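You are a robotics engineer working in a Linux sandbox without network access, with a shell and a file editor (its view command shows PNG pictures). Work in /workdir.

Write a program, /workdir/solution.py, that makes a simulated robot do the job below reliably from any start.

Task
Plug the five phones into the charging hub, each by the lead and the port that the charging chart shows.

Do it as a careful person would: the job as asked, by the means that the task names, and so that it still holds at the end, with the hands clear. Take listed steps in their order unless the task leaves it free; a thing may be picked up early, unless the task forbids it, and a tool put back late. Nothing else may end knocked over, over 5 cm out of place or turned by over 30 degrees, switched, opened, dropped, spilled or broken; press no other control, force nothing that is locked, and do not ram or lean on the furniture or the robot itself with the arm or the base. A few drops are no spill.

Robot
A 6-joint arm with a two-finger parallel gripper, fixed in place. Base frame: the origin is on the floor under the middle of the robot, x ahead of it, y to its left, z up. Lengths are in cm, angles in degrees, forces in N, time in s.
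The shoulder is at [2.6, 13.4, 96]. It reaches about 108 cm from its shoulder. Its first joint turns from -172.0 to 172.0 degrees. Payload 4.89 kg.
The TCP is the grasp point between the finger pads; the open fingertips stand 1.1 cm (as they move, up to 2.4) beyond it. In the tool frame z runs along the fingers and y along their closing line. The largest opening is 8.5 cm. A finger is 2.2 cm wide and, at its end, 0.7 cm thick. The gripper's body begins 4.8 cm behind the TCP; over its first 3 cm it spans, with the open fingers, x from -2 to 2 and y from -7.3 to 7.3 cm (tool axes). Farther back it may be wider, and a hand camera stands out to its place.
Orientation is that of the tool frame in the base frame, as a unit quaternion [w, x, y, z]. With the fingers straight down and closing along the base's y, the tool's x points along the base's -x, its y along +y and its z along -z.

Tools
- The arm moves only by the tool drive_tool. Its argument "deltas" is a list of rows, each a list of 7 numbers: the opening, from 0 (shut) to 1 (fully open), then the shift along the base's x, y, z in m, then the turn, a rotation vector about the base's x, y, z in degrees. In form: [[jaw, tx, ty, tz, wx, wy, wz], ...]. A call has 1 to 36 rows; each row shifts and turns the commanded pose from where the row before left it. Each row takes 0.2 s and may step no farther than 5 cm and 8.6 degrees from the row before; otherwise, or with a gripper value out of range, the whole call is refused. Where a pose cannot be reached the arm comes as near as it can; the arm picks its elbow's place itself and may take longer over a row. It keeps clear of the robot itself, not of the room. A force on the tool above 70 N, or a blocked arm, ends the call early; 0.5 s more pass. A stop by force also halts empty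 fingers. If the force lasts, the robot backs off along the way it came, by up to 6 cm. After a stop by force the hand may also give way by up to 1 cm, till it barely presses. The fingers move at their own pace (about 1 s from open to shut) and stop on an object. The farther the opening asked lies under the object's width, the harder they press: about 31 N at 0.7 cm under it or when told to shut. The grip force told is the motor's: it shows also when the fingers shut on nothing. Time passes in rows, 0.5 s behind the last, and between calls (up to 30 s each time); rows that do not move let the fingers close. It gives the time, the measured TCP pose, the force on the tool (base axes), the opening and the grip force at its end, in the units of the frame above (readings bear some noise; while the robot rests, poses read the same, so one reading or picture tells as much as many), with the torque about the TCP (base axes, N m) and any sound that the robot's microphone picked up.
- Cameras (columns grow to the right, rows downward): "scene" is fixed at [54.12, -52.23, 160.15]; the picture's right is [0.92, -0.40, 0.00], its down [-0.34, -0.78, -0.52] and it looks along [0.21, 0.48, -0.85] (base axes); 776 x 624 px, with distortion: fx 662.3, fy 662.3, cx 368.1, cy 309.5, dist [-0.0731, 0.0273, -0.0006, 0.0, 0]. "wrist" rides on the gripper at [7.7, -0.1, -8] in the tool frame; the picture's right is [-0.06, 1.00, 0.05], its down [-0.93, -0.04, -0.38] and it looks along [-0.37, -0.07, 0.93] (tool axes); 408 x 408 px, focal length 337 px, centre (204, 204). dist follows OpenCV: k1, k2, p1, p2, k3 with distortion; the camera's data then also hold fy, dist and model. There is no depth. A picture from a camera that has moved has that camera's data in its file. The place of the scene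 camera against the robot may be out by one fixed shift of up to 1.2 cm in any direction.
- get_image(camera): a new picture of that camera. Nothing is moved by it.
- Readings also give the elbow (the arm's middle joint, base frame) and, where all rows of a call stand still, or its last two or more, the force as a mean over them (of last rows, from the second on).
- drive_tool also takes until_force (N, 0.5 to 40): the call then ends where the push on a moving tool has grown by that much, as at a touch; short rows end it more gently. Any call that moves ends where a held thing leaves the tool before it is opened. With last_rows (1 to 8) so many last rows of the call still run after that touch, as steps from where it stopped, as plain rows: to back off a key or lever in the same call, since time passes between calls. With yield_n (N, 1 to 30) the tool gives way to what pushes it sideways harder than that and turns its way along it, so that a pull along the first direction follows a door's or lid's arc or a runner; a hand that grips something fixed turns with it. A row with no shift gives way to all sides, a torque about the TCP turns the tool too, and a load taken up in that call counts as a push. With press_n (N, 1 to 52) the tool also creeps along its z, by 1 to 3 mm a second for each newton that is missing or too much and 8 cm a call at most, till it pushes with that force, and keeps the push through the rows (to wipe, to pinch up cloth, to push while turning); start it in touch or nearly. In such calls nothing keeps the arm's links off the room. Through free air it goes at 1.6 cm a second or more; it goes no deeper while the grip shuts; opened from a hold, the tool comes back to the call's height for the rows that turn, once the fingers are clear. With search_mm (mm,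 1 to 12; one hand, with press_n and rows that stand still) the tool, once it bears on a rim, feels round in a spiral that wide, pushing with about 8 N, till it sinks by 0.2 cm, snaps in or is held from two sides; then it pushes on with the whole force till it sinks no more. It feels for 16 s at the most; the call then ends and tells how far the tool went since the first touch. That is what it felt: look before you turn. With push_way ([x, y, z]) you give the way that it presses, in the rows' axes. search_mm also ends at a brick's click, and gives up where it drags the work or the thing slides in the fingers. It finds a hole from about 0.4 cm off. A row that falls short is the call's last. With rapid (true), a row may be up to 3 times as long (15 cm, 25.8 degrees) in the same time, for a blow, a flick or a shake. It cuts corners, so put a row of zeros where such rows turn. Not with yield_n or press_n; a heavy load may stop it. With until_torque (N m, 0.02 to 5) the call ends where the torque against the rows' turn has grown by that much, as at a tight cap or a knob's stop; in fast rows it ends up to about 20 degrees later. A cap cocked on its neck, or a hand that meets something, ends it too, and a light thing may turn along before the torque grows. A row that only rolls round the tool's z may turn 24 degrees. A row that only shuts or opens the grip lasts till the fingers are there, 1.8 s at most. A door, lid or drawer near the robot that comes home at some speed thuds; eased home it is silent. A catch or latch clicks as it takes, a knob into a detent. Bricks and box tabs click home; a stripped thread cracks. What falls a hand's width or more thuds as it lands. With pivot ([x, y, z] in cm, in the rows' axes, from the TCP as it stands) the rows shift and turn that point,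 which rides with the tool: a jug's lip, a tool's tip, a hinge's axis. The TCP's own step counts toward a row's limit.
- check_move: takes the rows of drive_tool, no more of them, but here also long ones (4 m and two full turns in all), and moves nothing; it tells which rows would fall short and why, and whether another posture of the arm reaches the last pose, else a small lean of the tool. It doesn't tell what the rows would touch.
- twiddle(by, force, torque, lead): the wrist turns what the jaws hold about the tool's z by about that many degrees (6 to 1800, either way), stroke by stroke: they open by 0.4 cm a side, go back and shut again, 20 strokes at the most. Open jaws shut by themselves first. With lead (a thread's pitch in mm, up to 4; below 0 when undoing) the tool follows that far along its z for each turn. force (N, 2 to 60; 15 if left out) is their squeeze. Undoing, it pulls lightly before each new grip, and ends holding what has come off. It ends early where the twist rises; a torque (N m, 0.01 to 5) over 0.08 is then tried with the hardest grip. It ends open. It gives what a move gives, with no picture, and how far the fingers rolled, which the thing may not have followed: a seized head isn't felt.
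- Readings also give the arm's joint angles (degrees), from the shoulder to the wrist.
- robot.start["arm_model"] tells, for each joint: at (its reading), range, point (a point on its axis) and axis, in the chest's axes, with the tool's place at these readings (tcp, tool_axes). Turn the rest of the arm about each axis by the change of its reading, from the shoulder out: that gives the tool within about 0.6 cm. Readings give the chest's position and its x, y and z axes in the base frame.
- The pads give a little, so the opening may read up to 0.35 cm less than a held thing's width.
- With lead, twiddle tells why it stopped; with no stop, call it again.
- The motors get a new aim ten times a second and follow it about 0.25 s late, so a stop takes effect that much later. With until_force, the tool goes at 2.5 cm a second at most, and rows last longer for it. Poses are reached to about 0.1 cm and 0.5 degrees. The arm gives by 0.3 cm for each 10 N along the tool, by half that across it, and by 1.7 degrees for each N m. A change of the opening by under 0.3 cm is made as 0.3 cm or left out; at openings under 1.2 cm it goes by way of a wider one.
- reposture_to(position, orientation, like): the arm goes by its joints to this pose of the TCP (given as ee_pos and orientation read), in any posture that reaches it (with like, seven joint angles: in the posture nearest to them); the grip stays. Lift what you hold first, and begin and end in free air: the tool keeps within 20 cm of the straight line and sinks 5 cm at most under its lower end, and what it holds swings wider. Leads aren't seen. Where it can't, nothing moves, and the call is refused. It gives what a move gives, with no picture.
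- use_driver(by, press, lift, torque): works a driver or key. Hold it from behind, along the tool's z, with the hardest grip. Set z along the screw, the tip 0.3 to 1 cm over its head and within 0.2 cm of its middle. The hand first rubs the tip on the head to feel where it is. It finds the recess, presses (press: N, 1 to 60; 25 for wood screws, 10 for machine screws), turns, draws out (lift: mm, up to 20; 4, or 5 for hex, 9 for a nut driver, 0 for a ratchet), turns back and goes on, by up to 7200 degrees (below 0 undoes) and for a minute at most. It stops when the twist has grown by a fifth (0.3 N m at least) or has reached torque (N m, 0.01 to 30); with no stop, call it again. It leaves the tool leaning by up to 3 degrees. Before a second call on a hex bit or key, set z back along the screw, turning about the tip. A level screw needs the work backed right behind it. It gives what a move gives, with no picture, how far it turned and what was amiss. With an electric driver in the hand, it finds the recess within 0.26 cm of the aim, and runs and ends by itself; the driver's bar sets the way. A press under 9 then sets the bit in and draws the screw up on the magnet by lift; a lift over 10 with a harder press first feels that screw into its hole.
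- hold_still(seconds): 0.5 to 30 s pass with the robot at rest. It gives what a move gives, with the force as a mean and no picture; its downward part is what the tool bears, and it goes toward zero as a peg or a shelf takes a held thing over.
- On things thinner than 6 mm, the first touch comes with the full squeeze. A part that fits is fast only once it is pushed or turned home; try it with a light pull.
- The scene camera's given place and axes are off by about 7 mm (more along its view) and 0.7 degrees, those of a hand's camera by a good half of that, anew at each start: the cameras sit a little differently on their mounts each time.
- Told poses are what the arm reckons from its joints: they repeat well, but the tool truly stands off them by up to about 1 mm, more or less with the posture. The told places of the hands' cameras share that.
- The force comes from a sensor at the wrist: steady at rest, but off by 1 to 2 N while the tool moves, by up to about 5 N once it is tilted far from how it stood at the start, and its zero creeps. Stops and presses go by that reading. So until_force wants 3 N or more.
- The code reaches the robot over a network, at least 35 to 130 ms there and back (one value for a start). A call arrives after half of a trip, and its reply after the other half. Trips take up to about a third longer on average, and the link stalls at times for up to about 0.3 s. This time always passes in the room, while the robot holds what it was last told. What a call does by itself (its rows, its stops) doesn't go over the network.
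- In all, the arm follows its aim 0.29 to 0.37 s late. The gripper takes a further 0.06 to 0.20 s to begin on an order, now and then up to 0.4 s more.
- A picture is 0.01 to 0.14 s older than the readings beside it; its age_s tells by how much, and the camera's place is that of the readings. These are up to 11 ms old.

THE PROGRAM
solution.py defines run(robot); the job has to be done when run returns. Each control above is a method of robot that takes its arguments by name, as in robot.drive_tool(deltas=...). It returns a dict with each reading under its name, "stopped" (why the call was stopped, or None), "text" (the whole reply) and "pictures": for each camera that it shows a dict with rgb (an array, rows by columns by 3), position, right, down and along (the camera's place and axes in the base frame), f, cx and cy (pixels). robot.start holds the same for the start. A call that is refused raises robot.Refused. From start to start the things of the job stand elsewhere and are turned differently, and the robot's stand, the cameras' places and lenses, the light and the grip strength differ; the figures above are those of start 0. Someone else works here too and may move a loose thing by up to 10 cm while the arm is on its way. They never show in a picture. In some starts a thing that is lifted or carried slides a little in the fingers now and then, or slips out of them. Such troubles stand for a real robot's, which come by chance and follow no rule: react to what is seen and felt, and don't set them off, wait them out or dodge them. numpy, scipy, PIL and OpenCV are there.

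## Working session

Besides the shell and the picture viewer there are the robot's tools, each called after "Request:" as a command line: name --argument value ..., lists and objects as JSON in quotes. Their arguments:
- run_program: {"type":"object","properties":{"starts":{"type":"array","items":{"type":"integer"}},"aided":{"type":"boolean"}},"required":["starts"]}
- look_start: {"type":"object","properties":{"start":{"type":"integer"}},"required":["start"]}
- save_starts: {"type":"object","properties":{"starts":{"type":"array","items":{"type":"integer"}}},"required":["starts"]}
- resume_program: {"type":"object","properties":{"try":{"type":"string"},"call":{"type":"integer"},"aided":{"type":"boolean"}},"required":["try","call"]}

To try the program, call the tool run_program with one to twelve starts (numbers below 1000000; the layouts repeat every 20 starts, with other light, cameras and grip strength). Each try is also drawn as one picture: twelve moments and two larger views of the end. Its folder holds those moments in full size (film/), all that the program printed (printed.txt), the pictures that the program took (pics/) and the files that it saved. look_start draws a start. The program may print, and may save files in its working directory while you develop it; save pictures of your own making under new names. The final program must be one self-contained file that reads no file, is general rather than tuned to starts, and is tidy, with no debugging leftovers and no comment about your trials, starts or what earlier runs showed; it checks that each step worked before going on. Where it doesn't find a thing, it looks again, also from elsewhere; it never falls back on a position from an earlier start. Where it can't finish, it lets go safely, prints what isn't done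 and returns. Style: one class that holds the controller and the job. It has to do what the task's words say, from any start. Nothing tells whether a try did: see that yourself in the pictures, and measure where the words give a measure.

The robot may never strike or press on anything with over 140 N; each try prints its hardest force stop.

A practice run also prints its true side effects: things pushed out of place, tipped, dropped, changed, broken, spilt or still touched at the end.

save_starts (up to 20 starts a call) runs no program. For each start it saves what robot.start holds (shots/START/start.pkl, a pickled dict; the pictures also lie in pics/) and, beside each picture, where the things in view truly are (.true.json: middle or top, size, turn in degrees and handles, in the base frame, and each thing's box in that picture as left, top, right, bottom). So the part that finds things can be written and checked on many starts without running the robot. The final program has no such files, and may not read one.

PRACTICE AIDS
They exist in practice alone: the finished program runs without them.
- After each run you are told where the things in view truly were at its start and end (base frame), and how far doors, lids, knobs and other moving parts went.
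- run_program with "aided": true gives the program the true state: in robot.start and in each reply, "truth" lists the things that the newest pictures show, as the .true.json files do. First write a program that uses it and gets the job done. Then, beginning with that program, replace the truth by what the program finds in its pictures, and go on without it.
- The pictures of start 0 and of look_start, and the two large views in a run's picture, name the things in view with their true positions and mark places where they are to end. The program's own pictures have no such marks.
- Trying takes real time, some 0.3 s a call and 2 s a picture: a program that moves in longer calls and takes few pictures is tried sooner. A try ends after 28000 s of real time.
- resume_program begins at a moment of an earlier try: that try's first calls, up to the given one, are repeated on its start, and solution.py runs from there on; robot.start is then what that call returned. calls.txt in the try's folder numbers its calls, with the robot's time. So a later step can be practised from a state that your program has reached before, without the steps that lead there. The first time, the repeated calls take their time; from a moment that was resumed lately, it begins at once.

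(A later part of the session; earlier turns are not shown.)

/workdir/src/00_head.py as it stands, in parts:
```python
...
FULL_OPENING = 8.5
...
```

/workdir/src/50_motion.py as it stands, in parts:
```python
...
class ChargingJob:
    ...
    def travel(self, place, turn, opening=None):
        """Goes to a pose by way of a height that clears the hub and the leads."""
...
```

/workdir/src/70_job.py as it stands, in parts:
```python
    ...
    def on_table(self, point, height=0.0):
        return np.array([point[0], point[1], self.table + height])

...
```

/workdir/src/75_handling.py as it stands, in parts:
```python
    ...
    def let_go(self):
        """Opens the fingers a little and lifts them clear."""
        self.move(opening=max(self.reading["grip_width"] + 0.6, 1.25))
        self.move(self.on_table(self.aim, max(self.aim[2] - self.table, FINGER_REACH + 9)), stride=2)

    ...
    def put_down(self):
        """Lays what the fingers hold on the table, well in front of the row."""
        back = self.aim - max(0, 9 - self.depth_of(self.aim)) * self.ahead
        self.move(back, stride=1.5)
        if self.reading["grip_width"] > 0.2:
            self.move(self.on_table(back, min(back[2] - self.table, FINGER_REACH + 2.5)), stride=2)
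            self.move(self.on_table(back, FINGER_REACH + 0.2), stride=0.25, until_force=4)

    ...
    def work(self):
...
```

```bash
cd /workdir && cat src/75_handling.py dev/tail.py build.sh dev/brief.py
```

```text
    # ------------------------------------------------------------ taking a plug

    def weigh_grasp(self, scene, grip, pitch, skew, slack, shallow):
        """A grasp worked out from a grip, with a cost for all that is in its way; None if it has no room."""
        middle, slant = self.unwound(bearing(grip.spot) - 10, grip.spot), np.radians(abs(skew))
        yaw = np.clip(self.unwound(grip.yaw + skew, grip.spot), middle - 168, middle + 168)
        opening = max(grip.width / np.cos(slant) + 2 * FINGER_HALF_WIDTH * np.tan(slant) + slack, 1.25)
        tips = self.on_table(grip.spot, FINGER_HALF_WIDTH * np.sin(np.radians(pitch)))
        if shallow and grip.height < 0.7 or self.room_round(hand_points(tips, (yaw, pitch, 0), opening)) < 0.15:
            return None
        others, lying, hanging = (gap_to(points, tips, yaw, opening) for points in (scene.others, scene.lying, scene.hanging))
        firm = grip.firm and not skew and pitch < 20
        cost = (max(grip.cost, 4 * (not firm)) + 0.05 * pitch + slant + 1.5 * (0.8 - slack) + 0.5 * ramp(others, 0.6, 0)
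                + 12 * ramp(others, 0.12, -0.3) + (1.5 if shallow else 4 * (lying < 0.2)) + 1.5 * (hanging < 0.3))
        return Record(tips=tips, turn=np.array([yaw, pitch, 0]), opening=opening, width=grip.width, firm=firm,
                      shallow=shallow, covered=hanging < 0.3, entry=None, cost=cost)

    def entry_for(self, scene, grasp):
        """Where the shut fingers can go down beside hanging cords to push them off the plug, and the cost."""
        yaw, ways = grasp.turn[0], []
        stiffness = 1 + 5 * ramp(self.depth_of(scene.hanging), 8, 4)
        too_low = scene.hanging[scene.hanging[:, 2] < self.table + scene.skim - 0.2]
        for reach, angle in itertools.product((0, 0.7, 1.4, 2.1, 2.8, 3.5), range(-180, 180, 30)):
            way = heading(yaw + angle)
            if gap_to(scene.hanging, grasp.tips + reach * way, yaw, 0) > 0.45:
                offsets = (scene.hanging - grasp.tips - np.arange(0, reach, 0.35)[:, None, None] * way) @ axes_of((yaw, 0, 0))
                pushed = 0.35 * (np.abs(offsets[..., :2]) < [FINGER_HALF_WIDTH, FINGER_THICKNESS]).all(-1).sum(0)
                ways.append(((0.15 + 0.3 * (abs(angle) > 100)) * reach + 0.3 * (pushed * stiffness).max(initial=0), reach, angle))
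        for cost, reach, angle in sorted(ways)[:12]:
            entry = grasp.tips + reach * heading(yaw + angle)
            if all(self.room_round(hand_points(tips + scene.skim * UP, grasp.turn, 0)) > 0.15
                   for tips in (entry, (entry + grasp.tips) / 2)):
                return entry, cost + 1.5 * (gap_to(too_low, grasp.tips, yaw, grasp.opening) < 0)
        return None, 7.0

    def choose_grasp(self, end, scene):
        """The cheapest grasp within reach; those like one that has failed on this plug cost more."""
        options = itertools.product(grips_on(scene.plug), (0, 5, 10, 15, 25), (0, -20, 20, -40, 40), (0.8, 0.45), (False, True))
        grasps, best = list(filter(None, (self.weigh_grasp(scene, *option) for option in options))), None
        for grasp, failed in itertools.product(grasps, end.failed_grasps):
            if np.linalg.norm(grasp.tips - failed.tips) < 1.2:
                grasp.cost += 1 + 2 * (grasp.shallow == failed.shallow)
        reaches_port = functools.lru_cache(None)(lambda pitch: self.reaches(end.home.centre + 2 * UP, (self.yaw, pitch, 0)))
        for grasp in sorted(grasps, key=lambda grasp: grasp.cost)[:150]:
            if best and best.cost <= grasp.cost:
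                break
            if grasp.covered:
                grasp.entry, extra = self.entry_for(scene, grasp)
                grasp.cost += extra
            if ((not best or grasp.cost < best.cost) and (not grasp.firm or reaches_port(grasp.turn[1]))
                    and self.reaches(grasp.tips + FINGER_REACH * UP, grasp.turn)):
                best = grasp
        return best

    def take(self, grasp, skim):
        """Brings the fingers down round a grip and shuts them; tells whether they hold the right width."""
        to_tcp = FINGER_REACH * axes_of(grasp.turn)[:, 2]
        place, sweeping = grasp.tips + to_tcp, grasp.entry is not None
        entry = grasp.entry + to_tcp if sweeping else place
        self.travel(entry + 6 * UP, grasp.turn, 0 if sweeping else grasp.opening)
        if not (self.move(entry + (skim + 0.6) * UP, until_force=8) and self.move_exactly(self.aim)):
            return False
        if sweeping:
            if not (self.move(entry + skim * UP, stride=0.3, until_force=6)
                    and self.move(place + skim * UP, stride=0.4, until_force=5)):
                return False
            self.move(opening=grasp.opening)
        self.move(place + (CORD_WIDTH + 0.06) * UP, stride=0.25, until_force=5)
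        if self.position[2] > place[2] + 0.6:
            return False
        if not grasp.shallow:
            self.move(place - 0.4 * UP, stride=0.07, until_force=3.5)
            if abs(self.position[2] - place[2]) < 0.22 and grasp.opening < 2.6:
                self.table += self.position[2] - place[2]
            self.move([*place[:2], self.position[2] + 0.09], grasp.turn)
        self.move(opening=0)
        self.move(rest=1)
        return max(grasp.width - 0.25, 0.1) < self.reading["grip_width"] < grasp.width + 0.16

    def holds(self, width):
        return abs(self.reading["grip_width"] - width) < 0.15

    def let_go(self):
        """Opens the fingers a little and lifts them clear."""
        self.move(opening=max(self.reading["grip_width"] + 0.6, 1.25))
        self.move(self.on_table(self.aim, max(self.aim[2] - self.table, FINGER_REACH + 9)), stride=2)

    def set_aside(self, scene, grasp):
        """Puts a loosely gripped plug down nearby, where there is most room to take it properly."""
        plug, turn = scene.plug, grasp.turn

        def room(shift):
            spot = self.on_table(plug.centre + shift)
            gaps = [gap_to(points, spot, turn[0], 2.5) for points in (scene.others, scene.lying, scene.hanging)]
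            gaps.append(self.room_round(hand_points(spot, (plug.turn[0], 0, 0), 2.5)))
            on_the_way = min(self.room_round(hand_points(grasp.tips + part * shift, turn, grasp.opening)) for part in (0.3, 0.6, 1))
            return np.minimum(gaps, 1.2) @ [2, 1, 1.5, 2] - 0.1 * np.linalg.norm(shift) - 20 * (on_the_way < 0.1)

        shift = max((reach * heading(yaw) for reach in (2.5, 3.5, 4.5) for yaw in range(0, 360, 20)), key=room)
        start = self.aim
        self.move(start + 1.3 * UP, stride=1)
        self.move(start + shift + 1.3 * UP, stride=1)
        self.move(start + shift + 0.1 * UP, stride=0.3, until_force=5)

    # ------------------------------------------------------------ plugging in

    def carry(self, end, place, turn):
        """Brings the held plug over a place before the row; gives up if it is lost or its cord snags.

        A lead whose other end is fast is first drawn up high, out from under the cords that cross it.
        """
        width, low = self.reading["grip_width"], FINGER_REACH + 7.5
        limits = {"until_force": 4 + 2 * end.snags} if any(other.seated for other in self.ends) else {}
        back, high = self.aim - max(0, 12 - self.depth_of(self.aim)) * self.ahead, low
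        if end.mate.seated or end.snags:
            other = end.mate.home if end.mate.seated or not end.mate.plug else end.mate.plug
            spare = (0.85 * CORD_LENGTH) ** 2 - np.sum((back - other.centre)[:2] ** 2)
            high = np.sqrt(np.clip(spare, low ** 2, 28 ** 2))
        for stop, height, stop_turn in ((self.aim, low, self.turn), (back, high, turn),
                                        (place - 8 * self.ahead, low, turn), (place, low, turn)):
            arrived = self.move(self.on_table(stop, height), stop_turn, stride=2.5, **limits)
            if not self.holds(width):
                return False
            if not arrived and self.reading["stopped"]:
                end.snags += 1
                self.move(self.on_table(back, low), stride=2.5, **limits)
                return False
        return True

    def push_home(self, end, seat, turn):
        """Pushes the held plug from just before its port into it; tells whether it snapped in."""
        mouth, usual = seat - TIPS[end.kind][0] * self.ahead, PUSHES[end.kind]
        self.snapped = False
        self.move(mouth - 0.7 * self.ahead, turn, until_force=8)
        self.move_exactly(mouth - 0.4 * self.ahead, turn)
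        self.move(seat + 0.3 * self.ahead, stride=0.1, until_force=7)
        if (self.position - mouth) @ self.ahead > 0.15:
            self.move(self.aim + ((seat - self.aim) @ self.ahead + 1.2) * self.ahead, stride=0.2, until_force=usual)
        for push in (usual + 6, 45):
            if not self.snapped and np.linalg.norm(np.cross(self.position - seat, self.ahead)) < 0.45:
                self.move(rest=4, press_n=push, search_mm=3, push_way=self.ahead.tolist())
                self.aim, self.turn = self.position, self.measured_turn()
            if (self.position - mouth) @ self.ahead < 0.3:
                break
        return self.snapped

    def plug_in(self, end, plug):
        """Takes the plug in the fingers to its port and seats it."""
        width, turn = self.reading["grip_width"], np.array([self.yaw, turn_of(self.hand)[1], 0])
        lying = self.table + BODIES[end.kind][2] / 2
        held = ([*plug.centre[:2], max(lying, plug.centre[2] - 0.15)] - self.position) @ self.hand * [1, 0, 1]
        seat = end.home.centre - axes_of(turn) @ held
        before = (TIPS[end.kind][0] + 0.7) * self.ahead
        if not self.carry(end, seat - before, turn):
            return False
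        for rise in (0, 0.45, -0.35):
            if self.push_home(end, seat + rise * UP, turn):
                return True
            self.move(self.aim + ((seat - before - self.aim) @ self.ahead) * self.ahead, stride=0.5)
            if not self.holds(width):
                break
        return False

    def put_down(self):
        """Lays what the fingers hold on the table, well in front of the row."""
        back = self.aim - max(0, 9 - self.depth_of(self.aim)) * self.ahead
        self.move(back, stride=1.5)
        if self.reading["grip_width"] > 0.2:
            self.move(self.on_table(back, min(back[2] - self.table, FINGER_REACH + 2.5)), stride=2)
            self.move(self.on_table(back, FINGER_REACH + 0.2), stride=0.25, until_force=4)

    # ------------------------------------------------------------ checking

    def find_port_again(self, end):
        """Measures a port anew, in case its phone or the hub has been shifted."""
        views = [self.look_at(end.port + side * self.left, 19, 52, lean=20) for side in (-5, 0, 5)]
        for port in find_ports(views, end.kind, end.port, self.left, 1.5, 0.8):
            if np.linalg.norm(port - end.port) > 0.25:
                end.home.centre, end.port = end.home.centre + port - end.port, port
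            return

    def standing_out(self, end, views):
        """How far a plug stands out of its port, or None if it isn't there."""
        views = [view for view in views if abs(self.side_of(view.position) - self.side_of(end.port)) < 9]
        guesses = (Record(**{**vars(end.home), "centre": end.home.centre - out * self.ahead}) for out in (0, 0.4, 0.8, -0.5))
        plug = max((fit_plug(views, guess, tone_of(self.leads[end.lead]) == "pale") for guess in guesses),
                   key=lambda plug: plug.support)
        offset = end.home.centre - plug.centre
        return offset @ self.ahead if plug.support > 0.35 and np.linalg.norm(np.cross(offset, self.ahead)) < 1.0 else None

    def press_in(self, end, out):
        """Takes hold of a plug that sits in its port and pushes it fully home."""
        width, height = BODIES[end.kind][1:]
        tips = end.home.centre - (out + 0.3) * self.ahead - height / 2 * UP
        turn = next(((self.yaw, pitch, 0) for pitch in (0, 7) if self.reaches(tips + FINGER_REACH * UP, (self.yaw, pitch, 0))),
                    (self.yaw, 15, 0))
        place = tips + FINGER_REACH * axes_of(turn)[:, 2]
        self.travel(place + 3 * UP, turn, width + 0.7)
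        if self.move(place, stride=0.3, until_force=4):
            self.move(opening=0)
            self.move(place + (out + 1.3) * self.ahead, stride=0.15, until_force=PUSHES[end.kind] + 4)
        self.let_go()

    def check_ports(self):
        """Looks at each plug that was seated and mends what it can; tells whether all were found home."""
        seated = [end for end in self.ends if end.seated]
        sides = self.side_of(np.array([end.port for end in self.ends]))
        stops = [side for side in np.linspace(sides.min() - 3.5, sides.max() + 3.5, 10)
                 if any(abs(side - self.side_of(end.port)) < 7.5 for end in seated)]
        views = [self.look_for_leads(self.on_table(self.origin - 3 * self.ahead + side * self.left), 25) for side in stops]
        outs = [self.standing_out(end, views) for end in seated]
        allowed = min(0.25, max(outs, default=0)) if self.popped and None not in outs else 0.25
        self.popped = False
        for end, out in zip(seated, outs):
            if out is None:
                end.seated = False
                self.find_port_again(end)
            elif out >= allowed:
                self.press_in(end, out)
        return all(out is not None and out < allowed for out in outs)

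    # ------------------------------------------------------------ the job

    def attend(self, end):
        """One attempt at a plug: it ends in its port, or on the table where it is easier to take."""
        end.tries += 1
        if end.tries > 2:
            self.find_port_again(end)
        scene = self.inspect(end)
        grasp = scene and self.choose_grasp(end, scene)
        if not grasp:
            return
        if not self.take(grasp, scene.skim):
            end.failed_grasps.append(grasp)
        elif not grasp.firm:
            self.set_aside(scene, grasp)
        elif self.plug_in(end, scene.plug):
            end.seated = True
        else:
            self.put_down()
        self.let_go()

    def work(self):
        self.learn_job()
        misses = checks = 0
        while misses < 4 and checks < 4:
            if all(end.seated for end in self.ends):
                checks += 1
                if self.check_ports():
                    return
            elif self.popped:
                self.check_ports()
            else:
                self.survey(shift=(0, 6, -6, 12)[misses])
                end = first_to_plug(self.ends, self.side_of, self.depth_of)
                misses = 0 if end else misses + 1
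                if end:
                    self.attend(end)


import pickle, time, traceback
np.set_printoptions(precision=2, suppress=True, linewidth=200)
NAMES=['red','green','grey','black','orange']
def pname(e): return ('wide ' if e.kind=='hub' else 'small ')+NAMES[e.lead]+' plug'
def pack(v): return Record(**{**{k:x for k,x in vars(v).items() if k in ('focal','centre','axes','position')}, 'clear':np.packbits(v.clear) if v.clear is not None else None, 'png': cv2.imencode('.png',v.rgb.astype(np.uint8))[1]})
LOG=open('log.txt','w')
def P(*a): print(*a,file=LOG,flush=True)
class Spy:
    def __init__(s,r): s.r=r; s.start=r.start; s.Refused=r.Refused; s.truth={}; s.n=0; s.moves=[]
    def get_image(s,**k):
        s.n+=1; x=s.r.get_image(**k); s.seen={t['name']:t for t in x.get('truth',[])}; s.truth.update(s.seen); return x
    def check_move(s,**k): s.n+=1; return s.r.check_move(**k)
    def drive_tool(s,**k):
        s.n+=1; x=s.r.drive_tool(**k); s.moves.append((s.n,{a:b for a,b in k.items() if a!='deltas'},np.sum(k['deltas'],0)[1:4]*100,{a:x.get(a) for a in ('time','ee_pos','ft_force','wrist_torque','grip_width','grip_force','heard','stopped')})); return x
class Dev(ChargingJob):
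    log=[]; tag='station'; step=0; events=[]; cur=None; verbose=None
    def look(self):
        v=super().look(); p=pack(v); p.truth=self.robot.seen; p.tcp=self.position; p.hand=self.hand; p.width=self.reading['grip_width']; self.log.append((self.tag,p)); return v
    def learn_job(self):
        super().learn_job(); P('t',self.reading['time'],'origin',self.origin,'yaw %.2f'%self.yaw,'sides',[round(self.side_of(e.port)) for e in self.ends])
    def survey(self,*a,**k):
        self.step+=1; self.tag=f'survey{self.step}'; r=super().survey(*a,**k)
        for e in self.ends:
            t=self.robot.truth.get(pname(e))
            if not e.seated and (e.plug is None or t and np.linalg.norm(e.plug.centre-t['centre'])>.8): P('  SURVEY?',self.step,pname(e),e.plug and (e.plug.centre,round(e.plug.score,2)),t and (t['centre'],t['tilt'],t['foot_top_z']))
        return r
    def attend(self,end):
        self.cur=end; self.tag=f'close{self.step}'; self.ev=Record(step=self.step,name=pname(end),seated=[e.seated for e in self.ends],plugs=[e.plug for e in self.ends],table=self.table,scene=None,grasp=None); self.events.append(self.ev)
        P(f'#{self.step} t={self.reading["time"]:.0f} call={self.robot.n}',pname(end),'side %.1f depth %.1f yaw %.0f'%(self.side_of(end.plug.centre),self.depth_of(end.plug.centre),end.plug.turn[0]))
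        super().attend(end); self.ev.ok=end.seated
        if not end.seated: P('  NOT SEATED')
    def choose_grasp(self,end,scene):
        g=super().choose_grasp(end,scene); p=scene.plug; t=self.robot.truth.get(pname(end)); self.ev.scene=Record(**{k:v for k,v in vars(scene).items() if k!='views'}); self.ev.grasp=g; self.tag=f'hand{self.step}'
        P('  fit z %.2f'%(p.centre[2]-self.table),p.turn,'sup %.2f'%p.support,t and (p.centre-t['centre'],round(wrap(p.turn[0]-t['yaw']-90)),t['tilt']),'|',g and 'shift %.2f skew %d pitch %d open %.2f cost %.1f %s'%((g.tips-p.centre)@heading(p.turn[0]),wrap(g.turn[0]-p.turn[0]),g.turn[1],g.opening,g.cost,' '.join(k for k,x in (('SHALLOW',g.shallow),('LOOSE',not g.firm),('SWEEP',g.entry is not None)) if x)))
        return g
    def take(self,g,*a):
        t=self.table; r=super().take(g,*a); self.look(); P('  take',r,'w',self.reading['grip_width'],'F',self.reading['grip_force'],'tips %.2f dtable %.2f'%(self.position[2]-2.4-self.table,self.table-t)); return r
    def intruth(self,tag):
        self.look(); t=self.robot.seen.get(pname(self.cur))
        if t: P('  !! ' if abs(t['tilt']-90)>6 or t['yaw']>0 else '   ',tag,t['yaw'],(t['centre']-self.position)@self.hand,t['tilt'],'to home',(t['centre']-self.cur.home.centre)@axes_of((self.yaw,0,0)))
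    def push_home(self,end,seat,*a,**k):
        self.intruth('held'); self.verbose=seat; r=super().push_home(end,seat,*a,**k); self.verbose=None; self.intruth('after'); return r
    def move(self,*a,**k):
        r=super().move(*a,**k); x=self.reading; lim={a:b for a,b in k.items() if a in ('until_force','press_n','search_mm')}
        if self.verbose is not None and lim: P('     ',*lim.values(),(self.position-self.verbose)@axes_of((self.yaw,0,0)),x['ft_force'],x.get('heard'),'w',x['grip_width'])
        elif (not r and lim.get('until_force',9)!=3.5) or x.get('heard'): P('  MOVE',r,self.robot.n,x['ee_pos'],x['ft_force'],x.get('heard'),(x['stopped'] or '')[11:75])
        return r
    def check_ports(self):
        self.tag=f'check{self.step}'; self.outs=[]; r=super().check_ports(); P('  CHECK' if r else '  !!CHECK',*self.outs); return r
    def standing_out(self,end,views):
        r=super().standing_out(end,views); t=self.robot.truth.get(pname(end)); self.outs.append('%s%d %s/%s'%(end.kind[0],end.lead,'None' if r is None else '%.2f'%r,t and '%.2f'%((end.home.centre-t['centre'])@self.ahead))); return r
    def find_port_again(self,end):
        t=self.tag; self.tag='port'; p=end.port; super().find_port_again(end); self.tag=t; P('  port moved',end.port-p)
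def run(robot):
    j=Dev(Spy(robot))
    try: j.work()
    except Exception: P(traceback.format_exc()); print('EXC')
    print('seated',sum(e.seated for e in j.ends),'steps',len(j.events))
    pickle.dump(dict(log=j.log,events=j.events,origin=j.origin,yaw=j.yaw,ends=j.ends,leads=j.leads,table=j.table,eye=pack(j.eye),moves=j.robot.moves),open('data.pkl','wb'))
#!/bin/bash
# usage: build.sh [dev tail file]
cd /workdir; cat src/*.py $1 > solution.py; python3 -m py_compile solution.py; wc -l solution.py
import sys,re,glob
for pat in sys.argv[1:]:
  for d in sorted(glob.glob(f'/workdir/runs/{pat}')):
    s=re.sub(r' +',' ',open(d+'/log.txt').read()).replace('array','').replace('np.float32','').replace('np.float64',''); blocks=re.split(r'(?m)^(?=#)',s); print('=====',d.split('/')[-1],blocks[0].strip()[:600],len(blocks)-1)
    for b in blocks[1:]:
        if re.search('NOT SEATED|MOVE|SURVEY|Trace|!!',b): print(b.rstrip())
```

```bash
cd /workdir && cat >> src/75_handling.py <<'EOF'

    def withdraw(self):
        """Lets go of what the fingers still hold and takes the hand well clear of the leads."""
        if self.ends:
            if self.opening == 0:
                self.put_down()
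                self.let_go()
            self.travel(self.on_table(self.origin - 22 * self.ahead, 28), (self.yaw, 0, 0), FULL_OPENING)

    def report(self):
        if not self.ends:
            print("Not done: no phone is plugged in.")
        for end in self.ends:
            if not end.seated:
                print(f"Not done: the lead for port {end.lead + 1} is not plugged into the {end.kind}.")
EOF
cat > src/90_run.py <<'EOF'


def run(robot):
    job = ChargingJob(robot)
    for stage in (job.work, job.withdraw):
        try:
            stage()
        except (RuntimeError, ValueError, robot.Refused) as trouble:
            print(f"Stopped: {trouble}")
    job.report()
EOF
python3 - <<'EOF'
s=open('/workdir/dev/tail.py').read()
s=s.replace("    try: j.work()\n","    try: j.work(); j.withdraw()\n")
open('/workdir/dev/tail.py','w').write(s)
EOF
./build.sh dev/tail.py
```

```text
1321 solution.py
```

Request:
run_program --starts '[2,3,5,7,8,10,11,16]' --aided true

```text
start 2: the program ran to its end; ended at 1486 s after 1309 calls; force stops 0; side effects: none; picture: runs/013_start2/film.png
truly, at the start (base frame, cm): red lead middle [64.9, -14.4, 73.4]; wide red plug middle [77.8, -11.6, 73.6], turned -92.0 degrees; small red plug middle [77.5, -18.2, 73.6], turned -92.0 degrees; green lead middle [58.2, -12.2, 73.5]; wide green plug middle [65.5, -0.7, 73.6], turned -68.0 degrees; small green plug middle [65.8, -5.1, 73.6], turned -6.0 degrees; grey lead middle [61.5, -32.4, 73.4]; wide grey plug middle [74.9, -26.1, 73.6], turned -86.0 degrees; small grey plug middle [73.3, -37.1, 73.6], turned -78.0 degrees; black lead middle [55.8, -23.0, 73.4]; wide black plug middle [67.5, -16.7, 73.6], turned -82.0 degrees; small black plug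 middle [67.7, -20.8, 73.6], turned -52.0 degrees; orange lead middle [66.9, 14.8, 73.4]; wide orange plug middle [80.7, 8.9, 73.6], turned -115.0 degrees; small orange plug middle [70.9, 3.3, 73.6], turned -144.0 degrees
truly, at the end (base frame, cm): red lead middle [70.5, -13.5, 75.1]; wide red plug middle [82.0, -4.2, 77.3], turned -89.0 degrees; small red plug middle [82.1, -25.1, 77.6], turned -89.0 degrees; green lead middle [71.2, 1.1, 75.7]; wide green plug middle [82.0, -7.6, 77.3], turned -89.0 degrees; small green plug middle [81.6, 11.9, 77.6], turned -88.0 degrees; grey lead middle [73.1, -27.9, 75.4]; wide grey plug middle [82.1, -11.2, 77.3], turned -89.0 degrees; small grey plug middle [82.3, -43.2, 77.6], turned -90.0 degrees; black lead middle [70.4, -5.8, 75.8]; wide black plug middle [82.1, -14.7, 77.4], turned -89.0 degrees; small black plug middle [73.7, 2.6, 75.2], turned -166.0 degrees; orange lead middle [71.4, -26.4, 76.1]; wide orange plug middle [82.2, -18.2, 77.3], turned -89.0 degrees; small orange plug middle [82.2, -34.2, 77.7], turned 90.0 degrees; yellow phone middle [81.8, 2.9, 76.6], turned -89.0 degrees
seated 9 steps 18

start 3: the program ran to its end; ended at 1214 s after 1087 calls; force stops 0; side effects: none; picture: runs/013_start3/film.png
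truly, at the start (base frame, cm): red lead middle [47.6, 1.3, 72.5]; wide red plug middle [60.3, 6.0, 72.8], turned -101.0 degrees; green lead middle [52.1, 19.8, 72.7]; grey lead middle [56.5, -17.6, 72.7]; wide grey plug middle [69.4, -20.4, 72.8], turned -111.0 degrees; small grey plug middle [66.5, -25.9, 72.7], turned -117.0 degrees; black lead middle [57.8, -14.4, 72.7]; wide black plug middle [69.0, -7.0, 72.8], turned -69.0 degrees; small black plug middle [70.7, -13.4, 72.7], turned -72.0 degrees; orange lead middle [52.8, 24.0, 72.6]; wide orange plug middle [62.3, 32.2, 72.8], turned -24.0 degrees; charger middle [51.3, -52.1, 73.2], turned -85.0 degrees; boxed phone middle [67.2, -51.8, 73.2], turned -40.0 degrees; blue phone middle [82.0, -25.6, 76.8], turned -85.0 degrees; blue mailer left inner wall middle [57.6, -60.8, 72.5], turned to -0.0 degrees (shut 90.0, open 0.0); white phone middle [81.2, -16.6, 76.8], turned -85.0 degrees
truly, at the end (base frame, cm): red lead middle [59.1, 1.6, 73.9]; wide red plug middle [69.8, 12.6, 76.5], turned -85.0 degrees; small red plug middle [71.3, -8.3, 76.8], turned -86.0 degrees; green lead middle [61.3, 15.3, 74.8]; wide green plug middle [69.9, 9.2, 76.5], turned -90.0 degrees; small green plug middle [68.4, 28.6, 76.9], turned -85.0 degrees; grey lead middle [60.4, -9.6, 74.3]; wide grey plug middle [70.3, 5.6, 76.5], turned -85.0 degrees; small grey plug middle [68.8, -26.5, 76.8], turned -86.0 degrees; black lead middle [61.0, 6.8, 75.0]; wide black plug middle [70.6, 2.2, 76.5], turned -88.0 degrees; small black plug middle [69.1, 19.4, 76.8], turned -83.0 degrees; orange lead middle [60.8, -10.4, 75.1]; wide orange plug middle [70.8, -1.4, 76.5], turned -85.0 degrees; small orange plug middle [72.1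, -17.3, 76.8], turned 94.0 degrees; yellow phone middle [78.3, 20.3, 76.8], turned -85.0 degrees
truly, parts that move: blue mailer left inner wall turns from 90 (shut) to 0 (open) degrees: -0 at the start, -0 to -0 on the way, -0 at the end; blue mailer left wall top turns from 90 (shut) to 0 (open) degrees: -0 at the start, -0 to -0 on the way, -0 at the end
seated 9 steps 19

start 5: the program ran to its end; ended at 913 s after 769 calls; force stops 0; side effects: none; picture: runs/013_start5/film.png
truly, at the start (base frame, cm): red lead middle [68.1, 1.0, 73.5]; wide red plug middle [81.0, -0.6, 73.8], turned -114.0 degrees; small red plug middle [78.6, -6.1, 73.7], turned -98.0 degrees; green lead middle [71.0, 6.7, 73.7]; wide green plug middle [79.4, 10.2, 73.8], turned -100.0 degrees; small green plug middle [85.1, 11.1, 73.7], turned -67.0 degrees; grey lead middle [55.1, -21.7, 73.5]; wide grey plug middle [69.8, -21.8, 73.8], turned -125.0 degrees; small grey plug middle [62.9, -30.5, 73.7], turned -94.0 degrees; black lead middle [65.5, -14.2, 73.5]; wide black plug middle [77.4, -15.8, 73.8], turned -103.0 degrees; small black plug middle [78.1, -17.9, 73.7], turned -103.0 degrees; orange lead middle [73.7, 14.4, 73.7]; wide orange plug middle [80.4, 25.6, 73.8], turned -41.0 degrees; small orange plug middle [87.3, 18.0, 73.7], turned -66.0 degrees
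truly, at the end (base frame, cm): red lead middle [74.5, -3.2, 74.8]; wide red plug middle [86.0, 7.9, 77.5], turned -93.0 degrees; small red plug middle [85.3, -13.7, 77.4], turned -93.0 degrees; green lead middle [79.8, 10.0, 77.8]; wide green plug middle [85.8, 4.4, 77.5], turned -91.0 degrees; small green plug middle [87.5, 23.6, 77.5], turned -92.0 degrees; grey lead middle [75.5, -14.6, 75.3]; wide grey plug middle [85.6, 1.0, 77.5], turned -93.0 degrees; small grey plug middle [84.4, -30.3, 77.5], turned -94.0 degrees; black lead middle [76.8, 5.0, 75.4]; wide black plug middle [85.4, -2.5, 77.5], turned -93.0 degrees; small black plug middle [87.0, 15.2, 77.5], turned -93.0 degrees; orange lead middle [78.3, -6.6, 76.3]; wide orange plug middle [85.2, -6.0, 77.6], turned -94.0 degrees; small orange plug middle [84.7, -21.7, 77.5], turned -102.0 degrees; yellow phone middle [95.6, 14.7, 77.5], turned -93.0 degrees
seated 10 steps 12

start 7: the program ran to its end; ended at 2851 s after 2554 calls; force stops 1, the hardest at 104 N; side effects: none; picture: runs/013_start7/film.png
truly, at the start (base frame, cm): red lead middle [60.9, -2.8, 73.1]; wide red plug middle [75.6, -0.4, 73.3], turned -92.0 degrees; small red plug middle [70.5, -3.1, 73.3], turned -63.0 degrees; green lead middle [55.3, 10.8, 73.3]; wide green plug middle [69.8, 12.9, 73.3], turned -85.0 degrees; small green plug middle [64.5, 2.4, 73.3], turned -115.0 degrees; grey lead middle [62.4, -30.2, 73.1]; wide grey plug middle [74.9, -25.2, 73.3], turned -84.0 degrees; small grey plug middle [75.1, -32.5, 73.3], turned -76.0 degrees; black lead middle [54.5, -19.2, 73.2]; wide black plug middle [66.0, -16.1, 73.3], turned -43.0 degrees; small black plug middle [64.6, -13.0,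 73.3], turned -34.0 degrees; orange lead middle [61.8, 19.1, 73.4]; wide orange plug middle [68.0, 22.7, 73.3], turned -134.0 degrees; small orange plug middle [73.9, 26.0, 73.4], turned -90.0 degrees; purple phone middle [85.8, -17.2, 77.2], turned -96.0 degrees
truly, at the end (base frame, cm): red lead middle [65.8, -3.6, 74.6]; wide red plug middle [79.1, 5.1, 77.0], turned -96.0 degrees; small red plug middle [74.8, -15.8, 77.1], turned -98.0 degrees; green lead middle [69.3, 7.1, 74.6]; wide green plug middle [78.7, 1.6, 77.1], turned -95.0 degrees; small green plug middle [71.8, 23.0, 74.8], turned -74.0 degrees; grey lead middle [67.2, -16.6, 74.9]; wide grey plug middle [78.3, -1.9, 77.1], turned -96.0 degrees; small grey plug middle [75.2, -33.2, 77.1], turned -98.0 degrees; black lead middle [62.3, -14.9, 74.7]; wide black plug middle [63.3, -26.6, 74.2], turned 145.0 degrees; small black plug middle [74.6, -16.2, 74.4], turned -170.0 degrees; orange lead middle [67.3, -1.8, 75.4]; wide orange plug middle [77.5, -8.7, 77.1], turned -99.0 degrees; small orange plug middle [58.4, -9.5, 74.2], turned -140.0 degrees; yellow phone middle [78.2, 12.2, 75.8], turned -94.0 degrees
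seated 5 steps 42

start 8: the program ran to its end; ended at 1169 s after 958 calls; force stops 0; side effects: none; picture: runs/013_start8/film.png
truly, at the start (base frame, cm): red lead middle [53.6, -8.4, 73.8]; wide red plug middle [67.0, -6.0, 73.9], turned -56.0 degrees; small red plug middle [64.8, -10.3, 73.8], turned -82.0 degrees; green lead middle [52.1, -3.0, 73.7]; wide green plug middle [58.8, 5.8, 73.9], turned -34.0 degrees; small green plug middle [66.1, -1.1, 73.8], turned -106.0 degrees; grey lead middle [49.1, -35.1, 73.7]; wide grey plug middle [63.9, -35.9, 73.9], turned -124.0 degrees; small grey plug middle [57.1, -40.1, 73.8], turned -66.0 degrees; black lead middle [51.8, -21.7, 73.7]; wide black plug middle [61.6, -20.1, 73.9], turned -116.0 degrees; small black plug middle [66.1, -21.2, 73.8], turned -80.0 degrees; orange lead middle [50.2, 18.0, 73.7]; wide orange plug middle [62.3, 17.7, 73.9], turned -48.0 degrees; small orange plug middle [60.7, 12.5, 73.8], turned -109.0 degrees
truly, at the end (base frame, cm): red lead middle [61.8, -7.8, 75.0]; wide red plug middle [73.4, 1.2, 77.6], turned -91.0 degrees; small red plug middle [72.8, -19.8, 77.9], turned -92.0 degrees; green lead middle [63.9, 7.7, 75.7]; wide green plug middle [73.3, -2.3, 77.7], turned -92.0 degrees; small green plug middle [73.9, 17.2, 77.9], turned -90.0 degrees; grey lead middle [63.3, -21.6, 75.6]; wide grey plug middle [73.2, -5.8, 77.6], turned -91.0 degrees; small grey plug middle [72.3, -37.7, 77.9], turned -92.0 degrees; black lead middle [63.9, -3.3, 76.4]; wide black plug middle [73.1, -9.3, 77.6], turned 88.0 degrees; small black plug middle [73.6, 8.3, 77.9], turned -91.0 degrees; orange lead middle [64.8, -15.2, 76.7]; wide orange plug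 middle [73.0, -12.7, 77.6], turned -94.0 degrees; small orange plug middle [72.5, -28.7, 77.9], turned 88.0 degrees; yellow phone middle [82.8, 8.0, 77.9], turned -92.0 degrees
seated 10 steps 16

start 10: the program ran to its end; ended at 1225 s after 1086 calls; force stops 0; side effects: none; picture: runs/013_start10/film.png
truly, at the start (base frame, cm): red lead middle [60.7, -15.0, 74.2]; wide red plug middle [73.0, -17.1, 74.4], turned -81.0 degrees; small red plug middle [71.4, -21.6, 74.3], turned -94.0 degrees; green lead middle [60.7, 10.4, 74.1]; wide green plug middle [68.4, 23.1, 74.4], turned -77.0 degrees; small green plug middle [68.7, 12.1, 74.3], turned -106.0 degrees; grey lead middle [55.8, -34.7, 74.1]; wide grey plug middle [66.1, -28.2, 74.4], turned -67.0 degrees; small grey plug middle [69.4, -33.4, 74.3], turned -77.0 degrees; black lead middle [51.7, -18.6, 74.1]; wide black plug middle [59.7, -14.2, 74.4], turned -100.0 degrees; small black plug middle [67.9, -22.7, 74.3], turned -94.0 degrees; orange lead middle [43.1, 17.2, 74.0]; wide orange plug middle [57.4, 21.6, 74.4], turned -77.0 degrees; small orange plug middle [50.3, 8.8, 74.3], turned -172.0 degrees
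truly, at the end (base frame, cm): red lead middle [59.2, -11.9, 76.7]; wide red plug middle [61.1, -13.4, 75.0], turned -150.0 degrees; small red plug middle [73.0, -16.8, 78.1], turned -89.0 degrees; green lead middle [64.2, 12.2, 75.9]; wide green plug middle [72.4, 1.2, 78.1], turned -90.0 degrees; small green plug middle [72.8, 20.4, 78.1], turned -90.0 degrees; grey lead middle [63.3, -17.6, 77.2]; wide grey plug middle [72.4, -2.3, 78.1], turned -89.0 degrees; small grey plug middle [73.1, -33.7, 78.1], turned -91.0 degrees; black lead middle [62.6, -1.5, 76.7]; wide black plug middle [72.4, -5.8, 78.1], turned 91.0 degrees; small black plug middle [72.9, 11.9, 78.1], turned 92.0 degrees; orange lead middle [63.0, -14.2, 76.0]; wide orange plug middle [72.4, -9.3, 78.1], turned -90.0 degrees; small orange plug middle [73.1, -25.2, 78.1], turned -91.0 degrees; yellow phone middle [81.5, 12.1, 78.1], turned -90.0 degrees
seated 9 steps 19

start 11: the program ran to its end; ended at 980 s after 817 calls; force stops 0; side effects: none; picture: runs/013_start11/film.png
truly, at the start (base frame, cm): red lead middle [65.6, -8.6, 73.5]; wide red plug middle [77.1, -1.9, 73.6], turned -76.0 degrees; small red plug middle [78.6, -8.4, 73.5], turned -74.0 degrees; green lead middle [64.3, 22.6, 73.3]; wide green plug middle [78.3, 20.6, 73.6], turned -97.0 degrees; small green plug middle [74.1, 16.6, 73.5], turned -100.0 degrees; grey lead middle [69.6, -36.3, 73.3]; wide grey plug middle [78.7, -28.0, 73.6], turned -110.0 degrees; small grey plug middle [84.4, -40.2, 73.5], turned -80.0 degrees; black lead middle [61.0, -9.1, 73.5]; wide black plug middle [72.9, -14.9, 73.7], turned -130.0 degrees; small black plug middle [68.4, -19.8, 73.5], turned -128.0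 degrees; orange lead middle [71.0, 37.9, 73.3]; wide orange plug middle [84.1, 31.3, 73.6], turned -165.0 degrees; small orange plug middle [73.6, 26.6, 73.5], turned -169.0 degrees; yellow phone middle [91.9, 13.6, 77.6], turned -89.0 degrees
truly, at the end (base frame, cm): red lead middle [71.8, -3.9, 74.5]; wide red plug middle [82.9, 6.4, 77.3], turned -89.0 degrees; small red plug middle [83.1, -14.4, 77.6], turned -90.0 degrees; green lead middle [72.9, 12.5, 74.8]; wide green plug middle [82.9, 3.1, 77.3], turned -92.0 degrees; grey lead middle [73.8, -16.9, 75.2]; wide grey plug middle [83.0, -0.5, 77.3], turned -89.0 degrees; small grey plug middle [83.3, -32.6, 77.6], turned -89.0 degrees; black lead middle [72.6, 3.8, 75.1]; wide black plug middle [83.1, -4.0, 77.3], turned -91.0 degrees; small black plug middle [82.7, 13.4, 77.7], turned -88.0 degrees; orange lead middle [72.5, -16.2, 75.6]; wide orange plug middle [83.1, -7.6, 77.3], turned -89.0 degrees; small orange plug middle [83.2, -23.6, 77.6], turned 91.0 degrees; purple phone middle [92.4, -14.3, 77.6], turned -89.0 degrees; yellow phone middle [92.0, 13.6, 77.6], turned -89.0 degrees
seated 10 steps 13

start 16: the program ran to its end; ended at 1248 s after 1085 calls; force stops 0; side effects: none; picture: runs/013_start16/film.png
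truly, at the start (base frame, cm): red lead middle [51.4, -22.2, 73.4]; wide red plug middle [63.5, -15.7, 73.6], turned -53.0 degrees; small red plug middle [61.2, -19.1, 73.6], turned -60.0 degrees; green lead middle [53.7, -7.7, 73.3]; wide green plug middle [62.6, -2.4, 73.6], turned -70.0 degrees; small green plug middle [69.3, -8.9, 73.5], turned -86.0 degrees; grey lead middle [53.0, -36.9, 73.3]; wide grey plug middle [65.8, -32.3, 73.6], turned -119.0 degrees; small grey plug middle [64.7, -42.4, 73.5], turned -77.0 degrees; black lead middle [46.7, -33.0, 73.4]; wide black plug middle [57.8, -25.9, 73.6], turned -85.0 degrees; small black plug middle [60.6, -38.4, 73.5], turned -96.0 degrees; orange lead middle [52.5, 15.9, 73.3]; wide orange plug middle [67.3, 10.7, 73.6], turned -133.0 degrees; small orange plug middle [58.0, 7.9, 73.5], turned -100.0 degrees; white phone middle [79.7, -35.3, 77.7], turned -90.0 degrees
truly, at the end (base frame, cm): red lead middle [59.2, -16.0, 74.8]; wide red plug middle [70.9, -5.2, 77.3], turned -90.0 degrees; small red plug middle [70.4, -26.0, 77.7], turned -92.0 degrees; green lead middle [61.1, 0.6, 75.6]; wide green plug middle [70.9, -8.7, 77.3], turned -91.0 degrees; small green plug middle [70.7, 10.9, 77.7], turned -90.0 degrees; grey lead middle [61.1, -28.3, 75.5]; wide grey plug middle [70.8, -12.2, 77.3], turned -90.0 degrees; small grey plug middle [70.3, -44.4, 77.7], turned -91.0 degrees; black lead middle [59.6, -7.7, 76.1]; wide black plug middle [70.8, -15.7, 77.3], turned -90.0 degrees; small black plug middle [70.7, 1.7, 77.7], turned -90.0 degrees; orange lead middle [57.6, -9.0, 75.3]; wide orange plug middle [70.8, -19.2, 77.3], turned -90.0 degrees; small orange plug middle [58.7, 8.0, 73.8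], turned -102.0 degrees; purple phone middle [79.9, -26.1, 77.7], turned -90.0 degrees
seated 9 steps 18
```

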